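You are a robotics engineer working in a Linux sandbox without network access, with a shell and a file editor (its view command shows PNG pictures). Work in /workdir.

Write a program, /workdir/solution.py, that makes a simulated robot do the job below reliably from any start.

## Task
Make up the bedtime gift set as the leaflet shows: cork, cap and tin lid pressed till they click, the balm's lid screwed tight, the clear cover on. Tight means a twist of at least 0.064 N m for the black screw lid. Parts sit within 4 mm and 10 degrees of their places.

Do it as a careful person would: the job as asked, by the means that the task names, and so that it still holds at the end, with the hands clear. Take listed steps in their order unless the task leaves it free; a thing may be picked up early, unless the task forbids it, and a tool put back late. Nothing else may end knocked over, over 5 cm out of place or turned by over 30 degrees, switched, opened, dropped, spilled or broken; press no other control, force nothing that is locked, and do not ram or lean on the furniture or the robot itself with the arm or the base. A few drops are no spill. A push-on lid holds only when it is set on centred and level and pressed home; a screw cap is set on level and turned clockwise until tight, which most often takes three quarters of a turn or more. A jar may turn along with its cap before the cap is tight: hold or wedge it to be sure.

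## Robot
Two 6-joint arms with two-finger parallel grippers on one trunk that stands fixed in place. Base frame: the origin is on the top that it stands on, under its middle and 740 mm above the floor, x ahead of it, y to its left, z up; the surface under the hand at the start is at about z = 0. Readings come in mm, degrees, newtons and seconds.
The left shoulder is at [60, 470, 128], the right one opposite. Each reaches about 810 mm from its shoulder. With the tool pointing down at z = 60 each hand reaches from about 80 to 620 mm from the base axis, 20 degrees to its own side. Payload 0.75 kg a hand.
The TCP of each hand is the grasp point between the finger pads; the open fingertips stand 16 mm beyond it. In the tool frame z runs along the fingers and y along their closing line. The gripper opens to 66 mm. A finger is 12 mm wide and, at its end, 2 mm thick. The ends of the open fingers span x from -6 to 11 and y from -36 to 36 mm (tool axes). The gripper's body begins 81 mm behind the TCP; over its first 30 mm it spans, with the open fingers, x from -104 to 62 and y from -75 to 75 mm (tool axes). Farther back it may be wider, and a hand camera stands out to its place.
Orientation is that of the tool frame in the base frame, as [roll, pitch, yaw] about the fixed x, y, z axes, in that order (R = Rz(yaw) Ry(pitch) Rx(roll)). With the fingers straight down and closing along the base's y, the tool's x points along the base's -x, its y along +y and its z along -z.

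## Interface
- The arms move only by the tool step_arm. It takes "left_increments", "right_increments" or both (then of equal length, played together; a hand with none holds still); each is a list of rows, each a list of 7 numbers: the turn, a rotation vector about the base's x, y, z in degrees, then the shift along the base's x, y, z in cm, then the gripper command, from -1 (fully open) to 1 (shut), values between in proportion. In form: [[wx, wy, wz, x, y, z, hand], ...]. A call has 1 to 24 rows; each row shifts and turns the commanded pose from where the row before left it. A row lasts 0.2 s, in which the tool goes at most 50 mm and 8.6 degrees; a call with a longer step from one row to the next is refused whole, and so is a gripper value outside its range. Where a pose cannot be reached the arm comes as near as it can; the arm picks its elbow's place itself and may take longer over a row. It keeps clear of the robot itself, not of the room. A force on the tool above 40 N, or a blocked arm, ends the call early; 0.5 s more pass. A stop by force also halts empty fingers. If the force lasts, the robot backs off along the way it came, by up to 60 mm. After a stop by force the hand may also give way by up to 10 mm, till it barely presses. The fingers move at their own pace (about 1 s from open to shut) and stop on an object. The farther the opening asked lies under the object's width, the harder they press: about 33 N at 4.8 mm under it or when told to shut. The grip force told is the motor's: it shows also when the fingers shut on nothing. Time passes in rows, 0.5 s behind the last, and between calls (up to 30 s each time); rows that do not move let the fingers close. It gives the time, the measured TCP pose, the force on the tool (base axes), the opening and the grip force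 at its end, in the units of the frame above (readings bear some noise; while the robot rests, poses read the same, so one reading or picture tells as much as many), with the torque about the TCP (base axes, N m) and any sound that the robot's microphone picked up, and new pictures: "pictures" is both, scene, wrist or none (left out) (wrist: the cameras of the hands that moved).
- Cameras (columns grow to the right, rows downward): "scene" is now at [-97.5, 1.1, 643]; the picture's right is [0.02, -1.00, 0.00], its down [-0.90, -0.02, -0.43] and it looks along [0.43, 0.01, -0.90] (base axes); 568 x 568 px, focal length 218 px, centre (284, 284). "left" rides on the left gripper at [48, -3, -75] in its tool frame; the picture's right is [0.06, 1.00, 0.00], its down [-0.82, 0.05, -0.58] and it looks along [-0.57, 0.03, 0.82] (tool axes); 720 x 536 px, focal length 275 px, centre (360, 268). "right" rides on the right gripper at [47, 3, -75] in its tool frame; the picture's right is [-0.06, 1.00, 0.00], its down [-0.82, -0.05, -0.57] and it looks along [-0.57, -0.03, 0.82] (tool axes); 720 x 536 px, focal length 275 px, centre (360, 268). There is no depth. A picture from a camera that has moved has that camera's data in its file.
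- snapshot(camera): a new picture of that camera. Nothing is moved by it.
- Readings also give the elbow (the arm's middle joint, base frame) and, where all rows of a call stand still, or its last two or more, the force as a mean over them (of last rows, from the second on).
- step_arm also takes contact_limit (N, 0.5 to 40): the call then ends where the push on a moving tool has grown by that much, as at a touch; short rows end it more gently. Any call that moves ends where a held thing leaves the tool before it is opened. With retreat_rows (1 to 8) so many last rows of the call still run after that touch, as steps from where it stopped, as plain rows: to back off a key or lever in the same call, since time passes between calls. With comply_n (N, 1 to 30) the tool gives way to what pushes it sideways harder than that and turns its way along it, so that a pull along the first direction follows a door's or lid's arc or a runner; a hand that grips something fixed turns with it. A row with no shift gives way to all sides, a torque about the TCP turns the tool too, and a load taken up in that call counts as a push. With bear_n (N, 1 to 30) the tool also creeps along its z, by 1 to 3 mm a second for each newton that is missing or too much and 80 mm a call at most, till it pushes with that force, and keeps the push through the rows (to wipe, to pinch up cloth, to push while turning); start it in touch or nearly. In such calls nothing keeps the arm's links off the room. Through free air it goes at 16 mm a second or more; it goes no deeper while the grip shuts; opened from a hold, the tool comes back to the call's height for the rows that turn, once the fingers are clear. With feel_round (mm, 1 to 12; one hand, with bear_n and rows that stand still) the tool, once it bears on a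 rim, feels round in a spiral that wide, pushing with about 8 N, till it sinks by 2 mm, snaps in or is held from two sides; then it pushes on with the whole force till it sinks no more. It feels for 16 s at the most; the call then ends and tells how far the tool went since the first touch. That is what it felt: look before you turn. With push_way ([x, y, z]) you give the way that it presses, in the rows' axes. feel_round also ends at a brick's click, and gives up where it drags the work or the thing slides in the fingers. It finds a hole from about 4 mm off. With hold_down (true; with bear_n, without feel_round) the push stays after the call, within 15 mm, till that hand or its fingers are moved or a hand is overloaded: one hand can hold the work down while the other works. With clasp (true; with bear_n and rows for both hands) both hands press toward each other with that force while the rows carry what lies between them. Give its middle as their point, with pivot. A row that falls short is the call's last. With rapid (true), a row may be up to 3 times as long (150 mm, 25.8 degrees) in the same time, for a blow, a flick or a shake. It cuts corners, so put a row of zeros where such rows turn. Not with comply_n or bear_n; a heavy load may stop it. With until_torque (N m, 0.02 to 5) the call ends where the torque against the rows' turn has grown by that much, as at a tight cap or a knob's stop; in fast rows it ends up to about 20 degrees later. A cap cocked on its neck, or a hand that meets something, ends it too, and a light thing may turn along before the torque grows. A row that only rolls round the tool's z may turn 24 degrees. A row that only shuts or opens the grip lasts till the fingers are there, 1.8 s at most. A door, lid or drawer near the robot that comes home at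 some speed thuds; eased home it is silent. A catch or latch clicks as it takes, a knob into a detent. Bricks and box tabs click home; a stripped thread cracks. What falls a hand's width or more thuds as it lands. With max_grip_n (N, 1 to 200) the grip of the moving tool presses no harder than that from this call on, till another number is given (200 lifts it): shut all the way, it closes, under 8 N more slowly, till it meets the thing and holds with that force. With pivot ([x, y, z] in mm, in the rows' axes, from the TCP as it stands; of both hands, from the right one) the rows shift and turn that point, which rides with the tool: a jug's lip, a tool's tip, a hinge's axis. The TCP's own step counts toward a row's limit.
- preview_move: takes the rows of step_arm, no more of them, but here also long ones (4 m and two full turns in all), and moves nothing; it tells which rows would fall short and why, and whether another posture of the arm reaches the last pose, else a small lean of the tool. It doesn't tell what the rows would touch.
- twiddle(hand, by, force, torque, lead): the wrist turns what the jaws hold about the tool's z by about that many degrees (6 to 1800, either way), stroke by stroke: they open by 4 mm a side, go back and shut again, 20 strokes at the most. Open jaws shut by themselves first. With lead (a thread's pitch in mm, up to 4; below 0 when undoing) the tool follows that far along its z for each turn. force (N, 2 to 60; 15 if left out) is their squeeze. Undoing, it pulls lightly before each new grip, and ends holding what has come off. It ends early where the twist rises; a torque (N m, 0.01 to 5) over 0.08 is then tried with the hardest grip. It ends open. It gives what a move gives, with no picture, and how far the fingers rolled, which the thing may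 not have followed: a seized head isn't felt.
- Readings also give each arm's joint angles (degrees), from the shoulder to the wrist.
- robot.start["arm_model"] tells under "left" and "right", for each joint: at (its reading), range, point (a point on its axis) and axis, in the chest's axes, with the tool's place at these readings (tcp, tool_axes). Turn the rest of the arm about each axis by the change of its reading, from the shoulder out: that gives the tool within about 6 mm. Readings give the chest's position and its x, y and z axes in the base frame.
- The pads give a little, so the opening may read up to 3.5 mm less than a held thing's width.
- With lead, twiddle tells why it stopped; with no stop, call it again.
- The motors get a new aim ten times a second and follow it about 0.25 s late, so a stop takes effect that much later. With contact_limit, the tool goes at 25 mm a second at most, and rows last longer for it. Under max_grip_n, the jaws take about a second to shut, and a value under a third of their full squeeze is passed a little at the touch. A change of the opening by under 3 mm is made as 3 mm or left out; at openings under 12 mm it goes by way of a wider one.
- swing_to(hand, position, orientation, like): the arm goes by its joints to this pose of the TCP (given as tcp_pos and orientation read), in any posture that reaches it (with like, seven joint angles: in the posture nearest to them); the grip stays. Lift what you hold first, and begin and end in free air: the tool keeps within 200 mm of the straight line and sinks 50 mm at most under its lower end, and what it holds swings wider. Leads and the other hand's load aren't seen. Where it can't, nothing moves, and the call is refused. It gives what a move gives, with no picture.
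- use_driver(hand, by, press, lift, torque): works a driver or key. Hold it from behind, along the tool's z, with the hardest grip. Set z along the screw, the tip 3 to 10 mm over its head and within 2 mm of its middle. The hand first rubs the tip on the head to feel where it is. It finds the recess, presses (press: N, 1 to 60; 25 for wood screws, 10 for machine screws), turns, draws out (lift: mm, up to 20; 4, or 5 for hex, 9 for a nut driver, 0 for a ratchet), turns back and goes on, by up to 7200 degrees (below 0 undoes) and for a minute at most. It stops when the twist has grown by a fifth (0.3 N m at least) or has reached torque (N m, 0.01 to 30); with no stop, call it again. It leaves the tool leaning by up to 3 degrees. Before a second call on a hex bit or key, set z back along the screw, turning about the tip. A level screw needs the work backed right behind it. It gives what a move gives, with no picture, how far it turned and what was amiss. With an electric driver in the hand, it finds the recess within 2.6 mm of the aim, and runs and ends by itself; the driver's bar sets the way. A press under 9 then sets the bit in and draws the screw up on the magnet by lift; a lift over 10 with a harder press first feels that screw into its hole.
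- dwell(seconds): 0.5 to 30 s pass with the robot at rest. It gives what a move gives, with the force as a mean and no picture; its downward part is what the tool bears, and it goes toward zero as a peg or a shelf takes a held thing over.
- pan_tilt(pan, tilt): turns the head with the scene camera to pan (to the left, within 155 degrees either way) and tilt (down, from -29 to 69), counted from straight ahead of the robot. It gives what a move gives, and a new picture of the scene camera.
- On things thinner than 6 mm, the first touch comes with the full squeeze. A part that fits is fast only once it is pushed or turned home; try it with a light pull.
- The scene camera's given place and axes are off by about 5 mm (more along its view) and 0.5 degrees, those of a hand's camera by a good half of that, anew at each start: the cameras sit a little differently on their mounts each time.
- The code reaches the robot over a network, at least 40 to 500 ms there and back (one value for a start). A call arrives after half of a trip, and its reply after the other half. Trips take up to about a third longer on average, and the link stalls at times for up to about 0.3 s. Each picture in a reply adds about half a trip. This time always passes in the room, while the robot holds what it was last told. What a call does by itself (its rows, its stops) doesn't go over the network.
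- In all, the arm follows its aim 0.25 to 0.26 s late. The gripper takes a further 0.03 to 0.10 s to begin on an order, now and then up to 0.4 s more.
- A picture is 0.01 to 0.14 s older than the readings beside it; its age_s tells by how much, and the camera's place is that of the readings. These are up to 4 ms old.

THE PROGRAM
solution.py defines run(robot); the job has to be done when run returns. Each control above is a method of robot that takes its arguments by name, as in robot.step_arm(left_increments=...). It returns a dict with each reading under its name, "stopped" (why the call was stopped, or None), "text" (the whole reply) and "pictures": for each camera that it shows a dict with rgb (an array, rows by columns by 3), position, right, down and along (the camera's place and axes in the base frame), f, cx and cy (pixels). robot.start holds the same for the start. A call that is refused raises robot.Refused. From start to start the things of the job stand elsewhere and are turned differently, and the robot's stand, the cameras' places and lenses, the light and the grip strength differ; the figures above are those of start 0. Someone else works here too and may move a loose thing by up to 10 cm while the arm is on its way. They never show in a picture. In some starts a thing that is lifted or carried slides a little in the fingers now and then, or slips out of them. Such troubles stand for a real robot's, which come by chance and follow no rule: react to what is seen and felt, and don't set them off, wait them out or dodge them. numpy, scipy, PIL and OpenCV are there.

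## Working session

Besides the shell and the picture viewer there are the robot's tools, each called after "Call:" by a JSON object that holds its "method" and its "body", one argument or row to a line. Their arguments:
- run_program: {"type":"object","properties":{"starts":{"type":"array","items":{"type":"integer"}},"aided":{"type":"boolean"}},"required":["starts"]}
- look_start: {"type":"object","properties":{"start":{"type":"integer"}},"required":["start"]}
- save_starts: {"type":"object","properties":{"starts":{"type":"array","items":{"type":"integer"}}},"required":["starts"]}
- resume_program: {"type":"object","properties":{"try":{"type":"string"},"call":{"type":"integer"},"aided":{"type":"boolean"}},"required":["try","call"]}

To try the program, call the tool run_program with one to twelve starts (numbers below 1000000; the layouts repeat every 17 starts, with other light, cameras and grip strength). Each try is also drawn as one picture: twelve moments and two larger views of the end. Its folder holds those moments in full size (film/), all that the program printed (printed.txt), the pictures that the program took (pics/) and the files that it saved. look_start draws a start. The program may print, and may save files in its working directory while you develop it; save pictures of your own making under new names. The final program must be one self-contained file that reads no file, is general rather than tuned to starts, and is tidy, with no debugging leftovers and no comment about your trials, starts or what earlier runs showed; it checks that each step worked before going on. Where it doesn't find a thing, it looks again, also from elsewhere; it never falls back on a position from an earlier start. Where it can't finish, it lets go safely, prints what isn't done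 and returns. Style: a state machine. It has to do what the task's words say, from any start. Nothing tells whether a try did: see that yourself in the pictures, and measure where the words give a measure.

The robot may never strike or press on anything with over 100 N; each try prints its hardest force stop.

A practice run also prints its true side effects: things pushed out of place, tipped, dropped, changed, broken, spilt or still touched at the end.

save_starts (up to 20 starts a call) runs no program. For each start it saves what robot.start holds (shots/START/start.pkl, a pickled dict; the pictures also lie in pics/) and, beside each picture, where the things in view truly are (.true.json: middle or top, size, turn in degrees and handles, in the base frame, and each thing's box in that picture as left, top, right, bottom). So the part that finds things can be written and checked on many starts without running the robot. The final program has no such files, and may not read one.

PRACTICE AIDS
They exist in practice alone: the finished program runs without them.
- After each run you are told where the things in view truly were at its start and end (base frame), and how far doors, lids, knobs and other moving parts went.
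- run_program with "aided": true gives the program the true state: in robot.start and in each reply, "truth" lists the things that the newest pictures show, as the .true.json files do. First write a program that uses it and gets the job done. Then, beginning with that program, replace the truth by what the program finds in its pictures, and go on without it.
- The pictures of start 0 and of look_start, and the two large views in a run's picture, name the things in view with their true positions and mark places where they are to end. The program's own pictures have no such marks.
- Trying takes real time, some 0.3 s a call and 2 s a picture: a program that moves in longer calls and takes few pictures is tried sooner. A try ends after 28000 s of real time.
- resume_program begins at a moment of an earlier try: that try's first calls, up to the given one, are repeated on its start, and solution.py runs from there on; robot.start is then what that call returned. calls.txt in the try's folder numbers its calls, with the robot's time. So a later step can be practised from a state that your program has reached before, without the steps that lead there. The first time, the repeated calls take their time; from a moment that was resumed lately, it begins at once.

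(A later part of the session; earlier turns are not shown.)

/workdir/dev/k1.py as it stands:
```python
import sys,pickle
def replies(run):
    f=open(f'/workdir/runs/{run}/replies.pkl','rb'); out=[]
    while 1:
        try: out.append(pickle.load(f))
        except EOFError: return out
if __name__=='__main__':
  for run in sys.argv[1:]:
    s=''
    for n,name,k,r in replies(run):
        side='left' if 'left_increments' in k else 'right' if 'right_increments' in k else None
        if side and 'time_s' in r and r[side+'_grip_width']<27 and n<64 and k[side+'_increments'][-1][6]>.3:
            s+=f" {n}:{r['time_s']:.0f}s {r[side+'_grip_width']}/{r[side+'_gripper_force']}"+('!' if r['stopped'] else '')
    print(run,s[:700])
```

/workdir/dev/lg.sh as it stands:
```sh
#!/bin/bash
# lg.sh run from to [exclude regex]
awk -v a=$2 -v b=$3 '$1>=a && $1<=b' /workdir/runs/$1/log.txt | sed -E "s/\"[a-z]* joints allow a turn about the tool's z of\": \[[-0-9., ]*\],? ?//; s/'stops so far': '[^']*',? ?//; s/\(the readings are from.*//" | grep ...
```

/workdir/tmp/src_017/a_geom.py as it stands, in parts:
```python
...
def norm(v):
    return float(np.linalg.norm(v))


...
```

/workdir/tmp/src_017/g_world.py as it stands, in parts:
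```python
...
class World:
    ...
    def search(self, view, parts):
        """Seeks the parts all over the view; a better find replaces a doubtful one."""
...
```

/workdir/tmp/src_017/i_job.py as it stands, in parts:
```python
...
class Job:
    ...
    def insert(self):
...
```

View /workdir/runs/017_start22/film.png

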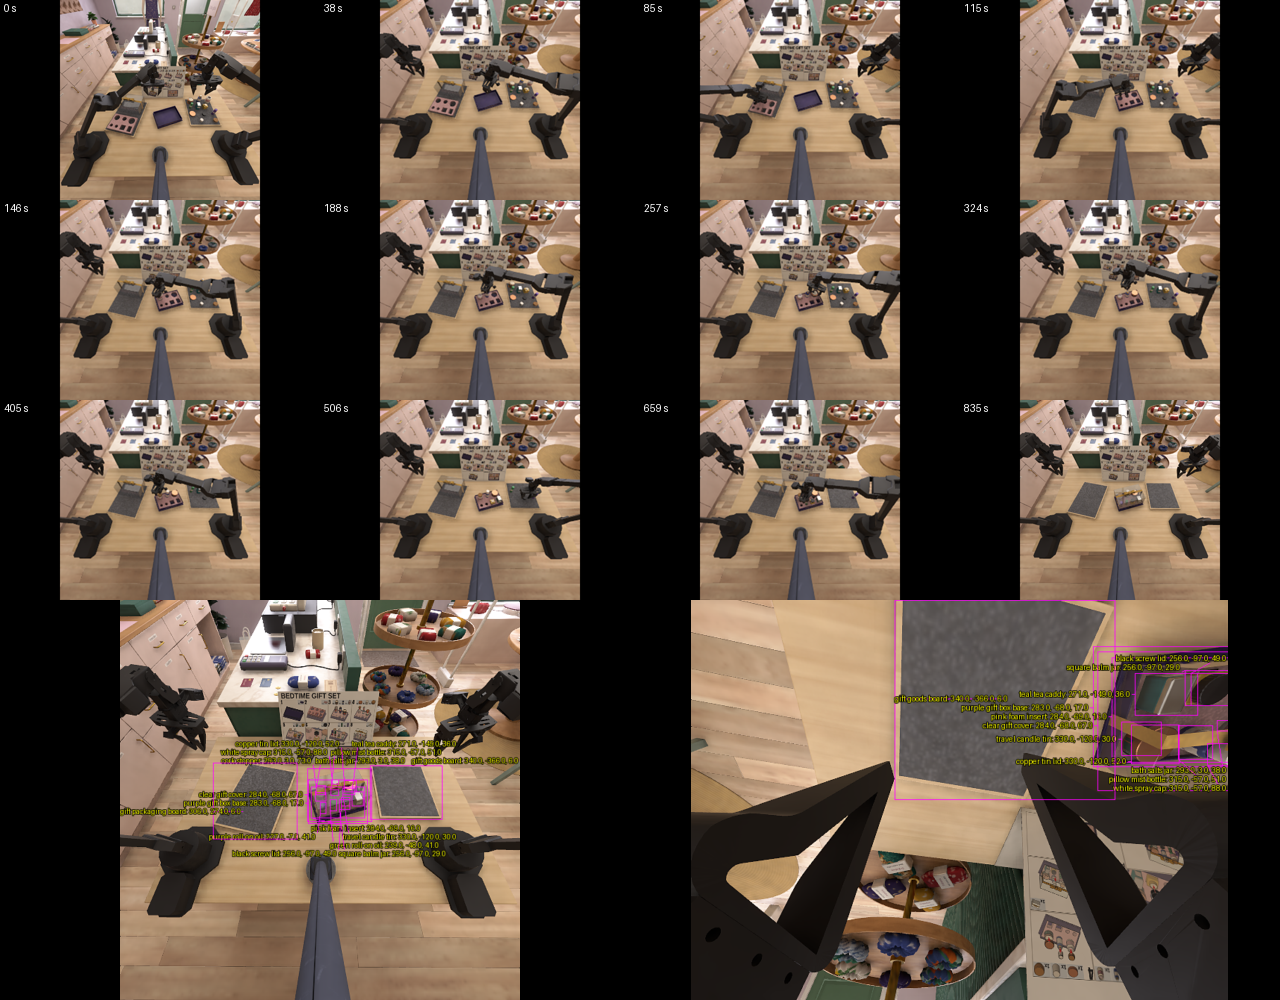

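```bash
cd /workdir; grep -n "left the tool" runs/01[3-7]_start*/log.txt | grep TROUBLE | cut -c1-160; echo; grep -h "in hand vs plan" runs/01[5-7]_start*/log.txt | wc -l; python3 - <<'E'
import re,glob,numpy as np
for f in sorted(glob.glob('/workdir/runs/01[5-7]_start*/log.txt')):
    st=None
    for l in open(f):
        m=re.search(r'STATE (\w+) (.*)',l)
        if m: st=m.groups()
        if 'in hand vs plan' in l:
            v=np.array(re.search(r'\[(.*)\]',l).group(1).split(),float)
            if np.linalg.norm(v[:3])>4.5 or np.linalg.norm(v[3:])>5: print(f.split('/')[-2],st,l.strip()[:120])
        elif st and st[0] in('carry','insert') and ' wide ' in l and 'fit '+st[1] in l and ' ok ' in l:
            print(f.split('/')[-2],st,l.strip()[:120])
E
```

```text
runs/013_start0/log.txt:107: 24    87 TROUBLE insert the left arm stopped: stopped in row 1 (left hand): the held thing left the tool; the commanded pose is now
runs/013_start0/log.txt:128: 34   121 TROUBLE carry the right arm stopped: stopped in row 1 (right hand): the held thing left the tool; the commanded pose is no
runs/013_start0/log.txt:219: 73   227 TROUBLE insert the right arm stopped: stopped in row 5 (right hand): the held thing left the tool; the commanded pose is n
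runs/013_start1/log.txt:97: 19    74 TROUBLE insert the left arm stopped: stopped in row 5 (left hand): the held thing left the tool; the commanded pose is now 
runs/013_start3/log.txt:104: 17    89 TROUBLE carry the left arm stopped: stopped in row 15 (left hand): the held thing left the tool; the commanded pose is now
runs/013_start5/log.txt:124: 30   106 TROUBLE carry the left arm stopped: stopped in row 18 (left hand): the held thing left the tool; the commanded pose is now
runs/015_start10/log.txt:417:164   468 TROUBLE carry the left arm stopped: stopped in row 5 (left hand): the held thing left the tool; the commanded pose is now
runs/017_start22/log.txt:238: 58   213 TROUBLE carry the right arm stopped: stopped in row 11 (right hand): the held thing left the tool; the commanded pose is 

270
015_start10 ('grasp', 'tea caddy') 49   179 in hand vs plan [ -0.22  -0.51 -15.74  -0.17  -0.09   0.35] width 27.50
015_start10 ('insert', 'cover') 192   559    fit cover ok s0.81 v0.42 u0 wide [ 0.8   0.91  0.    0.46 -0.44  0.82]
015_start8 ('carry', 'balm jar') 43   194    fit balm jar ok s0.72 v0.86 u2 wide [-0.06  0.23 -2.25  0.16  0.03 -0.11]
015_start8 ('carry', 'cover') 104   363    fit cover ok s0.78 v0.37 u0 wide [ 0.88 -2.94 -0.01 -1.5  -0.46 -0.13]
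015_start8 ('carry', 'cover') 106   369    fit cover ok s0.79 v0.37 u1 wide [ 1.66 -6.64  0.25 -3.57 -0.88  0.46]
015_start8 ('insert', 'cover') 157   508    fit cover ok s0.70 v0.33 u0 wide [ 0.88 -1.75  0.11 -0.93 -0.48 -0.27]
016_start11 ('carry', 'cork') 124   382    fit cork ok s0.76 v0.94 u0 wide [-0.29 -0.24  0.83  0.04  0.46 -4.  ]
016_start11 ('insert', 'cork') 131   398    fit cork ok s0.78 v0.96 u0 wide [ 0.16  0.12 -0.13  0.39 -0.2  -4.14]
016_start11 ('insert', 'cork') 134   406    fit cork ok s0.77 v0.94 u0 wide [ 0.02 -0.    0.01  0.06  0.07 -4.25]
016_start11 ('insert', 'cover') 375  1021    fit cover ok s0.76 v0.36 u0 wide [-0.15  2.44  0.07  1.29  0.08 -0.08]
016_start12 ('carry', 'mist bottle') 47   178    fit mist bottle ok s0.52 v0.99 u2 wide [ 0.05 -0.17 -1.79 -0.07 -0.12  0.  ]
016_start12 ('carry', 'candle tin') 59   210    fit candle tin ok s0.64 v0.98 u3 wide [-0.01 -0.06 -4.14 -0.16 -0.01 -0.01]
016_start14 ('carry', 'salts jar') 42   180    fit salts jar ok s0.83 v1.00 u4 wide [-0.06 -0.11 -5.58 -0.16 -0.   -0.01]
016_start14 ('insert', 'mist bottle') 59   223    fit mist bottle ok s0.52 v0.96 u2 wide [-0.04  0.08 -3.86  0.04  0.11 -0.02]
016_start14 ('insert', 'spray cap') 115   357    fit spray cap ok s0.71 v0.39 u1 wide [ 3.81  3.94 -3.9   5.89 -3.88 -1.67]
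016_start3 ('carry', 'spray cap') 96   310    fit spray cap ok s0.88 v0.63 u1 wide [ 0.34  0.22 -3.97 -7.86  7.08 -0.73]
016_start4 ('insert', 'cork') 174   510    fit cork ok s0.78 v0.59 u2 wide [ 1.87 -7.46 -3.78  1.09 -0.78 -5.67]
016_start4 ('insert', 'cork') 176   516    fit cork ok s0.72 v0.69 u0 wide [-0.5  -0.69 -0.29 -0.77  1.63 -2.26]
016_start6 ('insert', 'spray cap') 103   333    fit spray cap ok s0.64 v0.53 u3 wide [ 3.13  1.59 -4.41 -0.02 -0.02 -0.01]
016_start9 ('carry', 'cork') 121   367    fit cork ok s0.70 v0.84 u0 wide [-0.33  0.01 -0.6   0.02  1.29 -4.63]
016_start9 ('insert', 'cork') 123   372    fit cork ok s0.76 v0.81 u0 wide [ 0.08  0.16 -0.03  0.48 -0.11 -4.77]
016_start9 ('insert', 'cork') 124   374    fit cork ok s0.72 v0.83 u0 wide [ 0.27 -0.02 -0.18 -0.2  -0.43 -4.41]
016_start9 ('insert', 'cork') 129   382    fit cork ok s0.71 v0.91 u0 wide [-0.59 -1.05  0.95 -2.56  0.13 -2.69]
016_start9 ('insert', 'cork') 145   410    fit cork ok s0.81 v0.67 u0 wide [-0.23  0.24  0.08  0.91  0.5  -2.91]
017_start17 ('insert', 'cover') 255   747    fit cover ok s0.73 v0.34 u0 wide [-0.45 -0.32  0.01  0.23  0.25  0.  ]
017_start19 ('carry', 'mist bottle') 45   164    fit mist bottle ok s0.56 v0.97 u2 wide [ 0.06  0.05 -4.69 -0.02  0.09  0.01]
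017_start19 ('carry', 'candle tin') 58   195    fit candle tin ok s0.62 v0.96 u4 wide [ 0.02 -0.09 -6.51 -0.12  0.02 -0.  ]
017_start19 ('insert', 'purple roll-on') 244   607    fit purple roll-on ok s0.75 v0.93 u0 wide [ 1.89 -0.79 -0.07 -0.75 -1.57  5.2 ]
017_start22 ('grasp', 'mist bottle') 46   176 in hand vs plan [  0.07  -0.05 -16.47  -0.03   0.07  -0.  ] width 30.80
017_start22 ('grasp', 'candle tin') 57   209 in hand vs plan [  0.58   0.03 -19.18  -0.05  -0.12   0.  ] width 44.70
017_start22 ('carry', 'spray cap') 100   324    fit spray cap ok s0.75 v0.79 u1 wide [ 0.39  0.08 -3.68 -4.06  8.81  2.84]
017_start22 ('grasp', 'purple roll-on') 244   686 in hand vs plan [-1.23  0.05  4.39 -0.64  0.67 -0.01] width 20.60
017_start27 ('carry', 'balm jar') 134   425    fit balm jar ok s0.63 v0.87 u3 wide [-0.11  0.06 -4.54  0.05  0.16  0.  ]
017_start33 ('carry', 'mist bottle') 45   166    fit mist bottle ok s0.52 v0.99 u1 wide [-0.03 -0.02 -3.82 -0.01  0.06  0.01]
017_start33 ('insert', 'mist bottle') 51   181    fit mist bottle ok s0.49 v0.75 u1 wide [ 0.37  0.22 -3.46  0.02  0.02  0.  ]
017_start33 ('carry', 'tea caddy') 153   452    fit tea caddy ok s0.69 v0.95 u0 wide [-0.17  0.46 -1.46  0.78  0.21  0.09]
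017_start33 ('carry', 'purple roll-on') 240   674    fit purple roll-on ok s0.64 v0.95 u3 wide [-0.4  -0.45 -1.65 -0.11  0.22  0.01]
017_start7 ('carry', 'spray cap') 95   278    fit spray cap ok s0.75 v0.87 u1 wide [-0.01 -0.03 -3.33  0.01 -0.06  0.  ]
017_start7 ('carry', 'balm jar') 135   373    fit balm jar ok s0.69 v0.86 u1 wide [-0.19  0.03 -2.32 -0.03  0.12 -0.02]
017_start7 ('carry', 'tea caddy') 151   414    fit tea caddy ok s0.67 v0.95 u2 wide [-0.39 -0.23 -3.58  0.14  0.06 -0.04]
017_start7 ('carry', 'green roll-on') 230   576    fit green roll-on ok s0.58 v0.91 u1 wide [-0.21  0.15 -2.09  0.08 -0.05 -0.  ]
017_start7 ('insert', 'purple roll-on') 246   618    fit purple roll-on ok s0.76 v0.92 u0 wide [ 1.78 -0.61  0.05 -0.57 -1.51  5.08]
```

```bash
cd /workdir; cat runs/017_start22/printed.txt | cut -c1-300; sed -n 56,62p runs/017_start22/calls.txt | cut -c1-300; W=190 dev/lg.sh 017_start22 253 272 | grep -v "fit foam" | head -70
```

```text
carry: the right arm stopped: stopped in row 11 (right hand): the held thing left the tool; the commanded pose is now the measured one
The gift set is made up.
56 206.9 s step_arm
57 209.4 s step_arm
58 212.9 s step_arm
59 213.9 s step_arm
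60 216.1 s step_arm
61 218.6 s step_arm
62 219.7 s swing_to
253 711 STATE inspect purple roll-on
254 714 fit box ok s0.62 v0.51 u2 [-0.09 -0.3 0.37 0.06 -0.01 -0.05]
254 714 fit purple roll-on ok s0.66 v0.83 u3 [0.46 -0.11 1.23 0.81 -0.1 -0.01]
254 714 RESULT purple roll-on True [0.43 0.01 1.16 0.77 0.13 0.] ([227.0, -7.0, 41.0], -77.0, 0, [6.0, 76.0]) box ([283.0, -68.0, 17.0], -73.0, 0, [0.0, 34.0])
254 714 STATE choose purple roll-on
254 714 CHECKPOINT approach
254 714 STATE approach cover
254 714 plan left cover cost 5.45 yaw -102.43 -72.66 lean 21.02 spin 0.00 stretch 0.89
256 723 fit packaging board ok s0.97 v0.46 u3 [0.81 -0.48 -0.95 0.05 -0.5 -0.01]
256 723 fit box BAD s0.44 v0.76 u1 [0.57 -0.27 -0.28 -0.04 -0.15 -0.14]
256 723 fit cover ok s0.70 v0.51 u7 [0.79 -0.57 0.52 0.17 -0.55 0.02]
256 723 search box w0.46 s0.46 v0.77 [279.92 -67.28 -1.47]
256 723 STATE grasp cover
257 755 fit cover ok s0.69 v0.39 u1 [-0.49 -0.22 -0.08 0.02 -0.04 -0.03]
257 755 grip err [0.24 0.88 -1.15 0.23 0.03 0.28] [0.7, -0.8, 6.1]
258 758 closed 19.00 of 20 force 32.90
259 760 fit cover ok s0.62 v0.38 u0 [-0.09 -0.01 -0.04 0.03 -0.01 0.73]
259 760 in hand vs plan [-1.21 0.09 -0.8 0.27 -0.25 0.68] width 19.00
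259 760 CHECKPOINT carry
259 760 STATE carry cover
261 767 fit fingers ok s0.77 v1.00 u6 [-0.09 -0.01 0.08 -0.01 0.03 0.]
261 767 fit packaging board ok s0.97 v0.57 u1 [1.16 -0.86 -0.52 -0.05 -0.12 -0.19]
261 767 fit goods board ok s0.99 v0.14 u0 [-0.04 0.49 -0.24 0.03 -0.01 -0.04]
261 767 search box w0.61 s0.62 v0.91 [280.1 -67.35 -1.08]
263 806 fit cover ok s0.69 v0.38 u3 [-0.09 -0.2 0. -0.05 0.04 -0.24]
263 806 fit box ok s0.54 v0.34 u3 [1.91 0.3 -0. 0.14 -0.34 0.19]
263 806 STATE insert cover
265 812 fit cover ok s0.68 v0.38 u1 [-0.03 0.08 0.01 0. 0.02 -0.1]
265 812 fit box ok s0.53 v0.36 u1 [0.13 0.03 -0.17 0.06 -0.06 0.04]
265 812 hover [0.99 0.45 -4.86 0.15 0. -0.06] over 4.86
266 814 fit cover ok s0.69 v0.38 u0 [0.01 -0.1 0.01 -0.03 -0.01 -0.03]
266 814 fit box ok s0.52 v0.35 u1 [-0.08 0.09 -0.06 0.02 -0.01 -0.04]
266 814 hover [1.16 -1.73 -4.16 -0.2 -0.09 -0.05] over 4.16
267 817 fit cover ok s0.70 v0.38 u0 [-0.02 0.08 -0.02 0.04 0.01 -0.04]
267 817 fit box ok s0.51 v0.35 u4 [0.1 -0.24 0.02 -0. -0.02 0.01]
267 817 hover [-0.65 -0.18 -5.58 0.2 0.1 -0.07] over 5.58
268 820 sunk 8.58 lag 0 -1.22 [1.1 0.38 21.77 0.72 0.28 0.13] [-4.2, 6.5, -1.0]
269 823 down [-0.41 -3.05 0.83 -0.72 -0.1 0.02] [3.2, -6.7, 11.4]
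269 823 fit cover ok s0.72 v0.36 u5 [-0.28 0.73 0.07 0.4 0.15 -0.11]
269 823 fit box ok s0.46 v0.36 u3 [0.24 -0.55 -0.11 0.05 -0.04 -0.01]
269 823 seen [-1.23 -2.06 0.97 -0.45 0.15 -0.05] entry 28.00 ([282.0, -70.0, 67.0], -73.0, 0, [6.0, 127.0])
269 823 STATE release cover
271 827 STATE inspect cover
272 829 fit box ok s0.44 v0.49 u13 [0.53 0.4 0.41 0.01 0.49 -0.18]
272 829 fit cover ok s0.72 v0.45 u6 [1.28 0.19 1.12 -0.07 -0.34 0.24]
272 829 RESULT cover True [1.08 0.52 1.07 0.03 -0.33 0.24] ([284.0, -68.0, 67.0], -73.0, 0, [6.0, 127.0]) box ([283.0, -68.0, 17.0], -73.0, 0, [0.0, 34.0])
272 829 STATE choose cover
272 829 STATE finish cover
```

```bash
cd /workdir; python3 - <<'E'
import re,glob,numpy as np,collections
D=collections.defaultdict(list)
for f in sorted(glob.glob('/workdir/runs/017_start*/log.txt')):
    st=None
    for l in open(f):
        m=re.search(r'STATE (\w+) (.*)',l)
        if m: st=m.groups()
        m=re.search(r'fit (.*) (ok|BAD) s([\d.]+) v([\d.]+)',l)
        if m and st:
            n=m.group(1)
            if n=='box' : D[n,st[1]].append(float(m.group(3)))
            elif n==st[1]: D[n,st[0]].append(float(m.group(3)))
for k,v in sorted(D.items()): print(k,len(v),np.percentile(v,[0,10,50]).round(2))
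E
grep -c " BAD " runs/017_start*/log.txt | tr '\n' ' '; grep -h "search box" runs/017_start*/log.txt | awk '$1>12' | cut -c1-100
```

```text
('balm jar', 'approach') 12 [0.87 0.88 0.9 ]
('balm jar', 'carry') 12 [0.63 0.67 0.69]
('balm jar', 'grasp') 24 [0.67 0.68 0.72]
('balm jar', 'insert') 33 [0.6  0.62 0.64]
('balm jar', 'inspect') 12 [0.85 0.87 0.88]
('box', 'None') 79 [0.54 0.66 0.76]
('box', 'balm jar') 57 [0.6  0.64 0.71]
('box', 'candle tin') 67 [0.5  0.56 0.66]
('box', 'cork') 67 [0.48 0.58 0.67]
('box', 'cover') 110 [0.37 0.46 0.52]
('box', 'foam') 20 [0.33 0.55 0.6 ]
('box', 'green roll-on') 71 [0.47 0.57 0.63]
('box', 'mist bottle') 68 [0.53 0.58 0.63]
('box', 'purple roll-on') 63 [0.48 0.53 0.6 ]
('box', 'salts jar') 58 [0.48 0.52 0.62]
('box', 'screw lid') 105 [0.43 0.51 0.57]
('box', 'spray cap') 73 [0.59 0.66 0.7 ]
('box', 'tea caddy') 65 [0.5  0.62 0.69]
('box', 'tin lid') 75 [0.47 0.56 0.7 ]
('candle tin', 'approach') 13 [0.51 0.57 0.59]
('candle tin', 'carry') 12 [0.6  0.62 0.65]
('candle tin', 'grasp') 26 [0.56 0.58 0.62]
('candle tin', 'insert') 34 [0.59 0.6  0.63]
('candle tin', 'inspect') 12 [0.57 0.57 0.64]
('cork', 'approach') 13 [0.83 0.85 0.9 ]
('cork', 'carry') 12 [0.59 0.62 0.8 ]
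('cork', 'grasp') 24 [0.68 0.71 0.78]
('cork', 'insert') 31 [0.5  0.55 0.82]
('cork', 'inspect') 24 [0.6  0.66 0.77]
('cover', 'approach') 13 [0.31 0.63 0.72]
('cover', 'carry') 12 [0.62 0.64 0.72]
('cover', 'grasp') 24 [0.62 0.68 0.73]
('cover', 'insert') 72 [0.62 0.66 0.73]
('cover', 'inspect') 12 [0.64 0.71 0.74]
('foam', 'approach') 13 [0.26 0.76 0.83]
('foam', 'carry') 12 [0.72 0.75 0.76]
('foam', 'grasp') 24 [0.65 0.68 0.76]
('foam', 'insert') 31 [0.53 0.76 0.8 ]
('foam', 'inspect') 12 [0.76 0.79 0.84]
('green roll-on', 'approach') 12 [0.6  0.61 0.64]
('green roll-on', 'carry') 12 [0.46 0.55 0.57]
('green roll-on', 'grasp') 24 [0.57 0.57 0.66]
('green roll-on', 'insert') 35 [0.52 0.56 0.63]
('green roll-on', 'inspect') 12 [0.65 0.69 0.8 ]
('mist bottle', 'approach') 12 [0.53 0.55 0.62]
('mist bottle', 'carry') 12 [0.47 0.48 0.52]
('mist bottle', 'grasp') 24 [0.45 0.52 0.55]
('mist bottle', 'insert') 34 [0.46 0.49 0.56]
('mist bottle', 'inspect') 12 [0.61 0.61 0.68]
('purple roll-on', 'approach') 12 [0.63 0.67 0.68]
('purple roll-on', 'carry') 12 [0.57 0.57 0.62]
('purple roll-on', 'grasp') 24 [0.53 0.56 0.61]
('purple roll-on', 'insert') 36 [0.58 0.6  0.68]
('purple roll-on', 'inspect') 12 [0.65 0.66 0.74]
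('salts jar', 'approach') 12 [0.92 0.92 0.94]
('salts jar', 'carry') 12 [0.75 0.77 0.81]
('salts jar', 'grasp') 24 [0.77 0.78 0.82]
('salts jar', 'insert') 34 [0.74 0.77 0.8 ]
('salts jar', 'inspect') 12 [0.86 0.86 0.94]
('screw lid', 'approach') 13 [0.1  0.61 0.66]
('screw lid', 'carry') 12 [0.62 0.64 0.68]
('screw lid', 'grasp') 24 [0.45 0.49 0.57]
('screw lid', 'insert') 31 [0.52 0.58 0.63]
('screw lid', 'inspect') 37 [0.66 0.68 0.72]
('screw lid', 'regrip') 50 [0.48 0.53 0.59]
('spray cap', 'approach') 12 [0.92 0.93 0.94]
('spray cap', 'carry') 12 [0.6  0.62 0.7 ]
('spray cap', 'grasp') 24 [0.72 0.74 0.82]
('spray cap', 'insert') 34 [0.55 0.64 0.7 ]
('spray cap', 'inspect') 24 [0.76 0.8  0.87]
('tea caddy', 'approach') 12 [0.55 0.56 0.67]
('tea caddy', 'carry') 12 [0.55 0.59 0.67]
('tea caddy', 'grasp') 24 [0.66 0.68 0.74]
('tea caddy', 'insert') 34 [0.54 0.59 0.66]
('tea caddy', 'inspect') 12 [0.6  0.6  0.65]
('tin lid', 'approach') 12 [0.78 0.78 0.82]
('tin lid', 'carry') 12 [0.66 0.69 0.72]
('tin lid', 'grasp') 24 [0.73 0.76 0.82]
('tin lid', 'insert') 30 [0.61 0.68 0.75]
('tin lid', 'inspect') 25 [0.73 0.74 0.79]
runs/017_start17/log.txt:1 runs/017_start18/log.txt:0 runs/017_start19/log.txt:1 runs/017_start21/log.txt:4 runs/017_start22/log.txt:7 runs/017_start24/log.txt:3 runs/017_start25/log.txt:2 runs/017_start27/log.txt:4 runs/017_start30/log.txt:3 runs/017_start32/log.txt:2 runs/017_start33/log.txt:2 runs/017_start7/log.txt:2 256   723    search box w0.46 s0.46 v0.77 [279.92 -67.28  -1.47]
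261   767    search box w0.61 s0.62 v0.91 [280.1  -67.35  -1.08]
```

```bash
cd /workdir; W=170 dev/lg.sh 015_start10 158 170 | head -50; W=170 dev/lg.sh 017_start22 44 47; python3 - <<'E'
import sys; sys.path.insert(0,'dev')
from k1 import replies
for run,cs,name in (('017_start22',(45,46,56,57,58),None),('015_start10',(162,163,164),None)):
    for c,n,k,r in replies(run):
        if c in cs:
            print(run,c,[(t['name'][:12],t['foot_top_z'],t['tilt']) for t in r.get('truth') or [] if t['foot_top_z'][0]>13 and 'lid' not in t['name']], r.get('left_tcp_pos'), r.get('right_tcp_pos'))
E
```

```text
158 448 fit foam BAD s0.10 v0.50 u0 [0.1 0.42 0.34 0.07 -0.01 0.11]
158 448 fit balm jar BAD s0.30 v0.22 u15 [-1.5 4.81 -0.46 0.09 0.04 -1.23]
158 448 fit screw lid ok s0.86 v0.66 u2 [-1.24 0.3 -1.39 -0.86 -0.62 -0.06]
158 448 RESULT screw lid True [-0.22 -0.05 -1.21 -0.43 -0.88 0.] ([205.0, -14.0, 50.0], -153.0, 0, [43.0, 56.0]) box ([167.0, -3.0, 17.0], 44.0, 0, [0.0, 34.0])
158 448 STATE choose screw lid
158 448 CHECKPOINT approach
158 448 STATE approach cover
158 448 plan left cover cost 3.67 yaw -96.75 -108.29 lean 0.05 spin 0.00 stretch 0.91
160 457 fit packaging board ok s0.94 v0.41 u2 [-0.07 -0.4 -0.58 0.04 -0.25 -0.05]
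160 457 fit cover ok s0.84 v0.53 u5 [-0.8 -0.8 0.29 0.02 -0.11 -0.05]
160 457 fit box BAD s0.09 v0.44 u1 [-0.14 -0.47 0.47 -0.06 -0.01 -0.31]
160 457 STATE grasp cover
161 460 fit cover ok s0.80 v0.45 u2 [0.08 0.13 0.22 0.09 -0.22 0.01]
161 460 grip err [-0.34 -0.86 0.6 -0.55 -0.27 0.27] [1.2, 0.1, 5.1]
162 463 closed 19.00 of 20 force 30.30
163 465 fit cover ok s0.80 v0.43 u1 [1.43 0.41 0.24 -0.01 -0.73 0.17]
163 465 in hand vs plan [0.51 0.1 0.79 0.73 0.52 0.17] width 19.00
163 465 CHECKPOINT carry
163 465 STATE carry cover
164 468 !! step_arm {'stopped': 'stopped in row 5 (left hand): the held thing left the tool; the commanded pose is now the measured one', 'stopped in row 5 (left hand)': 
164 468 TROUBLE carry the left arm stopped: stopped in row 5 (left hand): the held thing left the tool; the commanded pose is now the measured one
164 468 STATE recover cover
166 472 STATE approach cover
169 476 fit fingers ok s0.98 v1.00 u0 [-0. 0. -0.01 0.02 -0. 0.01]
169 476 fit packaging board ok s0.92 v0.46 u0 [-0.35 0.18 0.24 0.04 -0.01 0.03]
169 476 fit box BAD s0.10 v0.78 u1 [-0.7 0.81 -0.11 0.01 0.03 -0.3]
169 476 search box w0.71 s0.72 v0.84 [166.6 -5.97 -0.15]
169 476 search cover w0.68 s0.68 v0.81 [388.12 265.5 13.48]
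169 476 plan left cover cost 3.37 yaw 87.30 -136.00 lean 0.01 spin 0.00 stretch 0.87
170 497 fit packaging board ok s0.96 v0.63 u1 [-0.48 0.91 -0.19 -0.02 0.01 -0.03]
170 497 fit cover ok s0.83 v0.51 u2 [-0.04 0.61 -0.06 -0.07 -0.09 0.04]
170 497 STATE grasp cover
 44 172 grip err [-0.17 0.87 0.69 -0.14 0.07 0.45] [2.5, -0.6, 4.9]
 45 174 closed 30.80 of 32 force 33.10
 46 176 fit mist bottle ok s0.56 v0.93 u23 wide [-0.09 -0.09 -17.35 0.14 -0.2 -0.]
 46 176 in hand vs plan [0.07 -0.05 -16.47 -0.03 0.07 -0.] width 30.80
 46 176 CHECKPOINT carry
 46 176 STATE carry mist bottle
 47 180 fit mist bottle ok s0.53 v0.91 u3 [0.07 -0.07 -0.44 -0.1 0.02 -0.]
 47 180 fit box ok s0.65 v0.52 u3 [0.29 -1.08 0.65 -0.21 0.02 0.06]
 47 180 fit foam ok s0.92 v0.54 u2 [0.18 -0.13 0.29 -0.11 -0.04 -0.01]
 47 180 STATE insert mist bottle
017_start22 45 [] [342.6, 394.4, 262.7] [440.7, -364.8, 66.0]
017_start22 46 [('pillow mist ', [17.0, 107.0], 0)] [342.6, 394.4, 262.6] [440.7, -365.2, 90.8]
017_start22 56 [] [342.5, 394.4, 261.9] [434.5, -282.6, 51.4]
017_start22 57 [('travel candl', [16.0, 64.0], 0)] [342.5, 394.4, 261.9] [433.5, -281.1, 75.6]
017_start22 58 [] [342.5, 394.4, 261.9] [350.0, -153.2, 115.2]
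015_start10 162 [] [407.5, 342.1, 130.6] [327.7, -395.2, 263.7]
015_start10 163 [('clear gift c', [35.0, 158.0], 1)] [409.4, 341.9, 154.7] [327.8, -395.3, 263.8]
015_start10 164 [] [339.4, 194.4, 171.4] [328.1, -395.7, 263.8]
```

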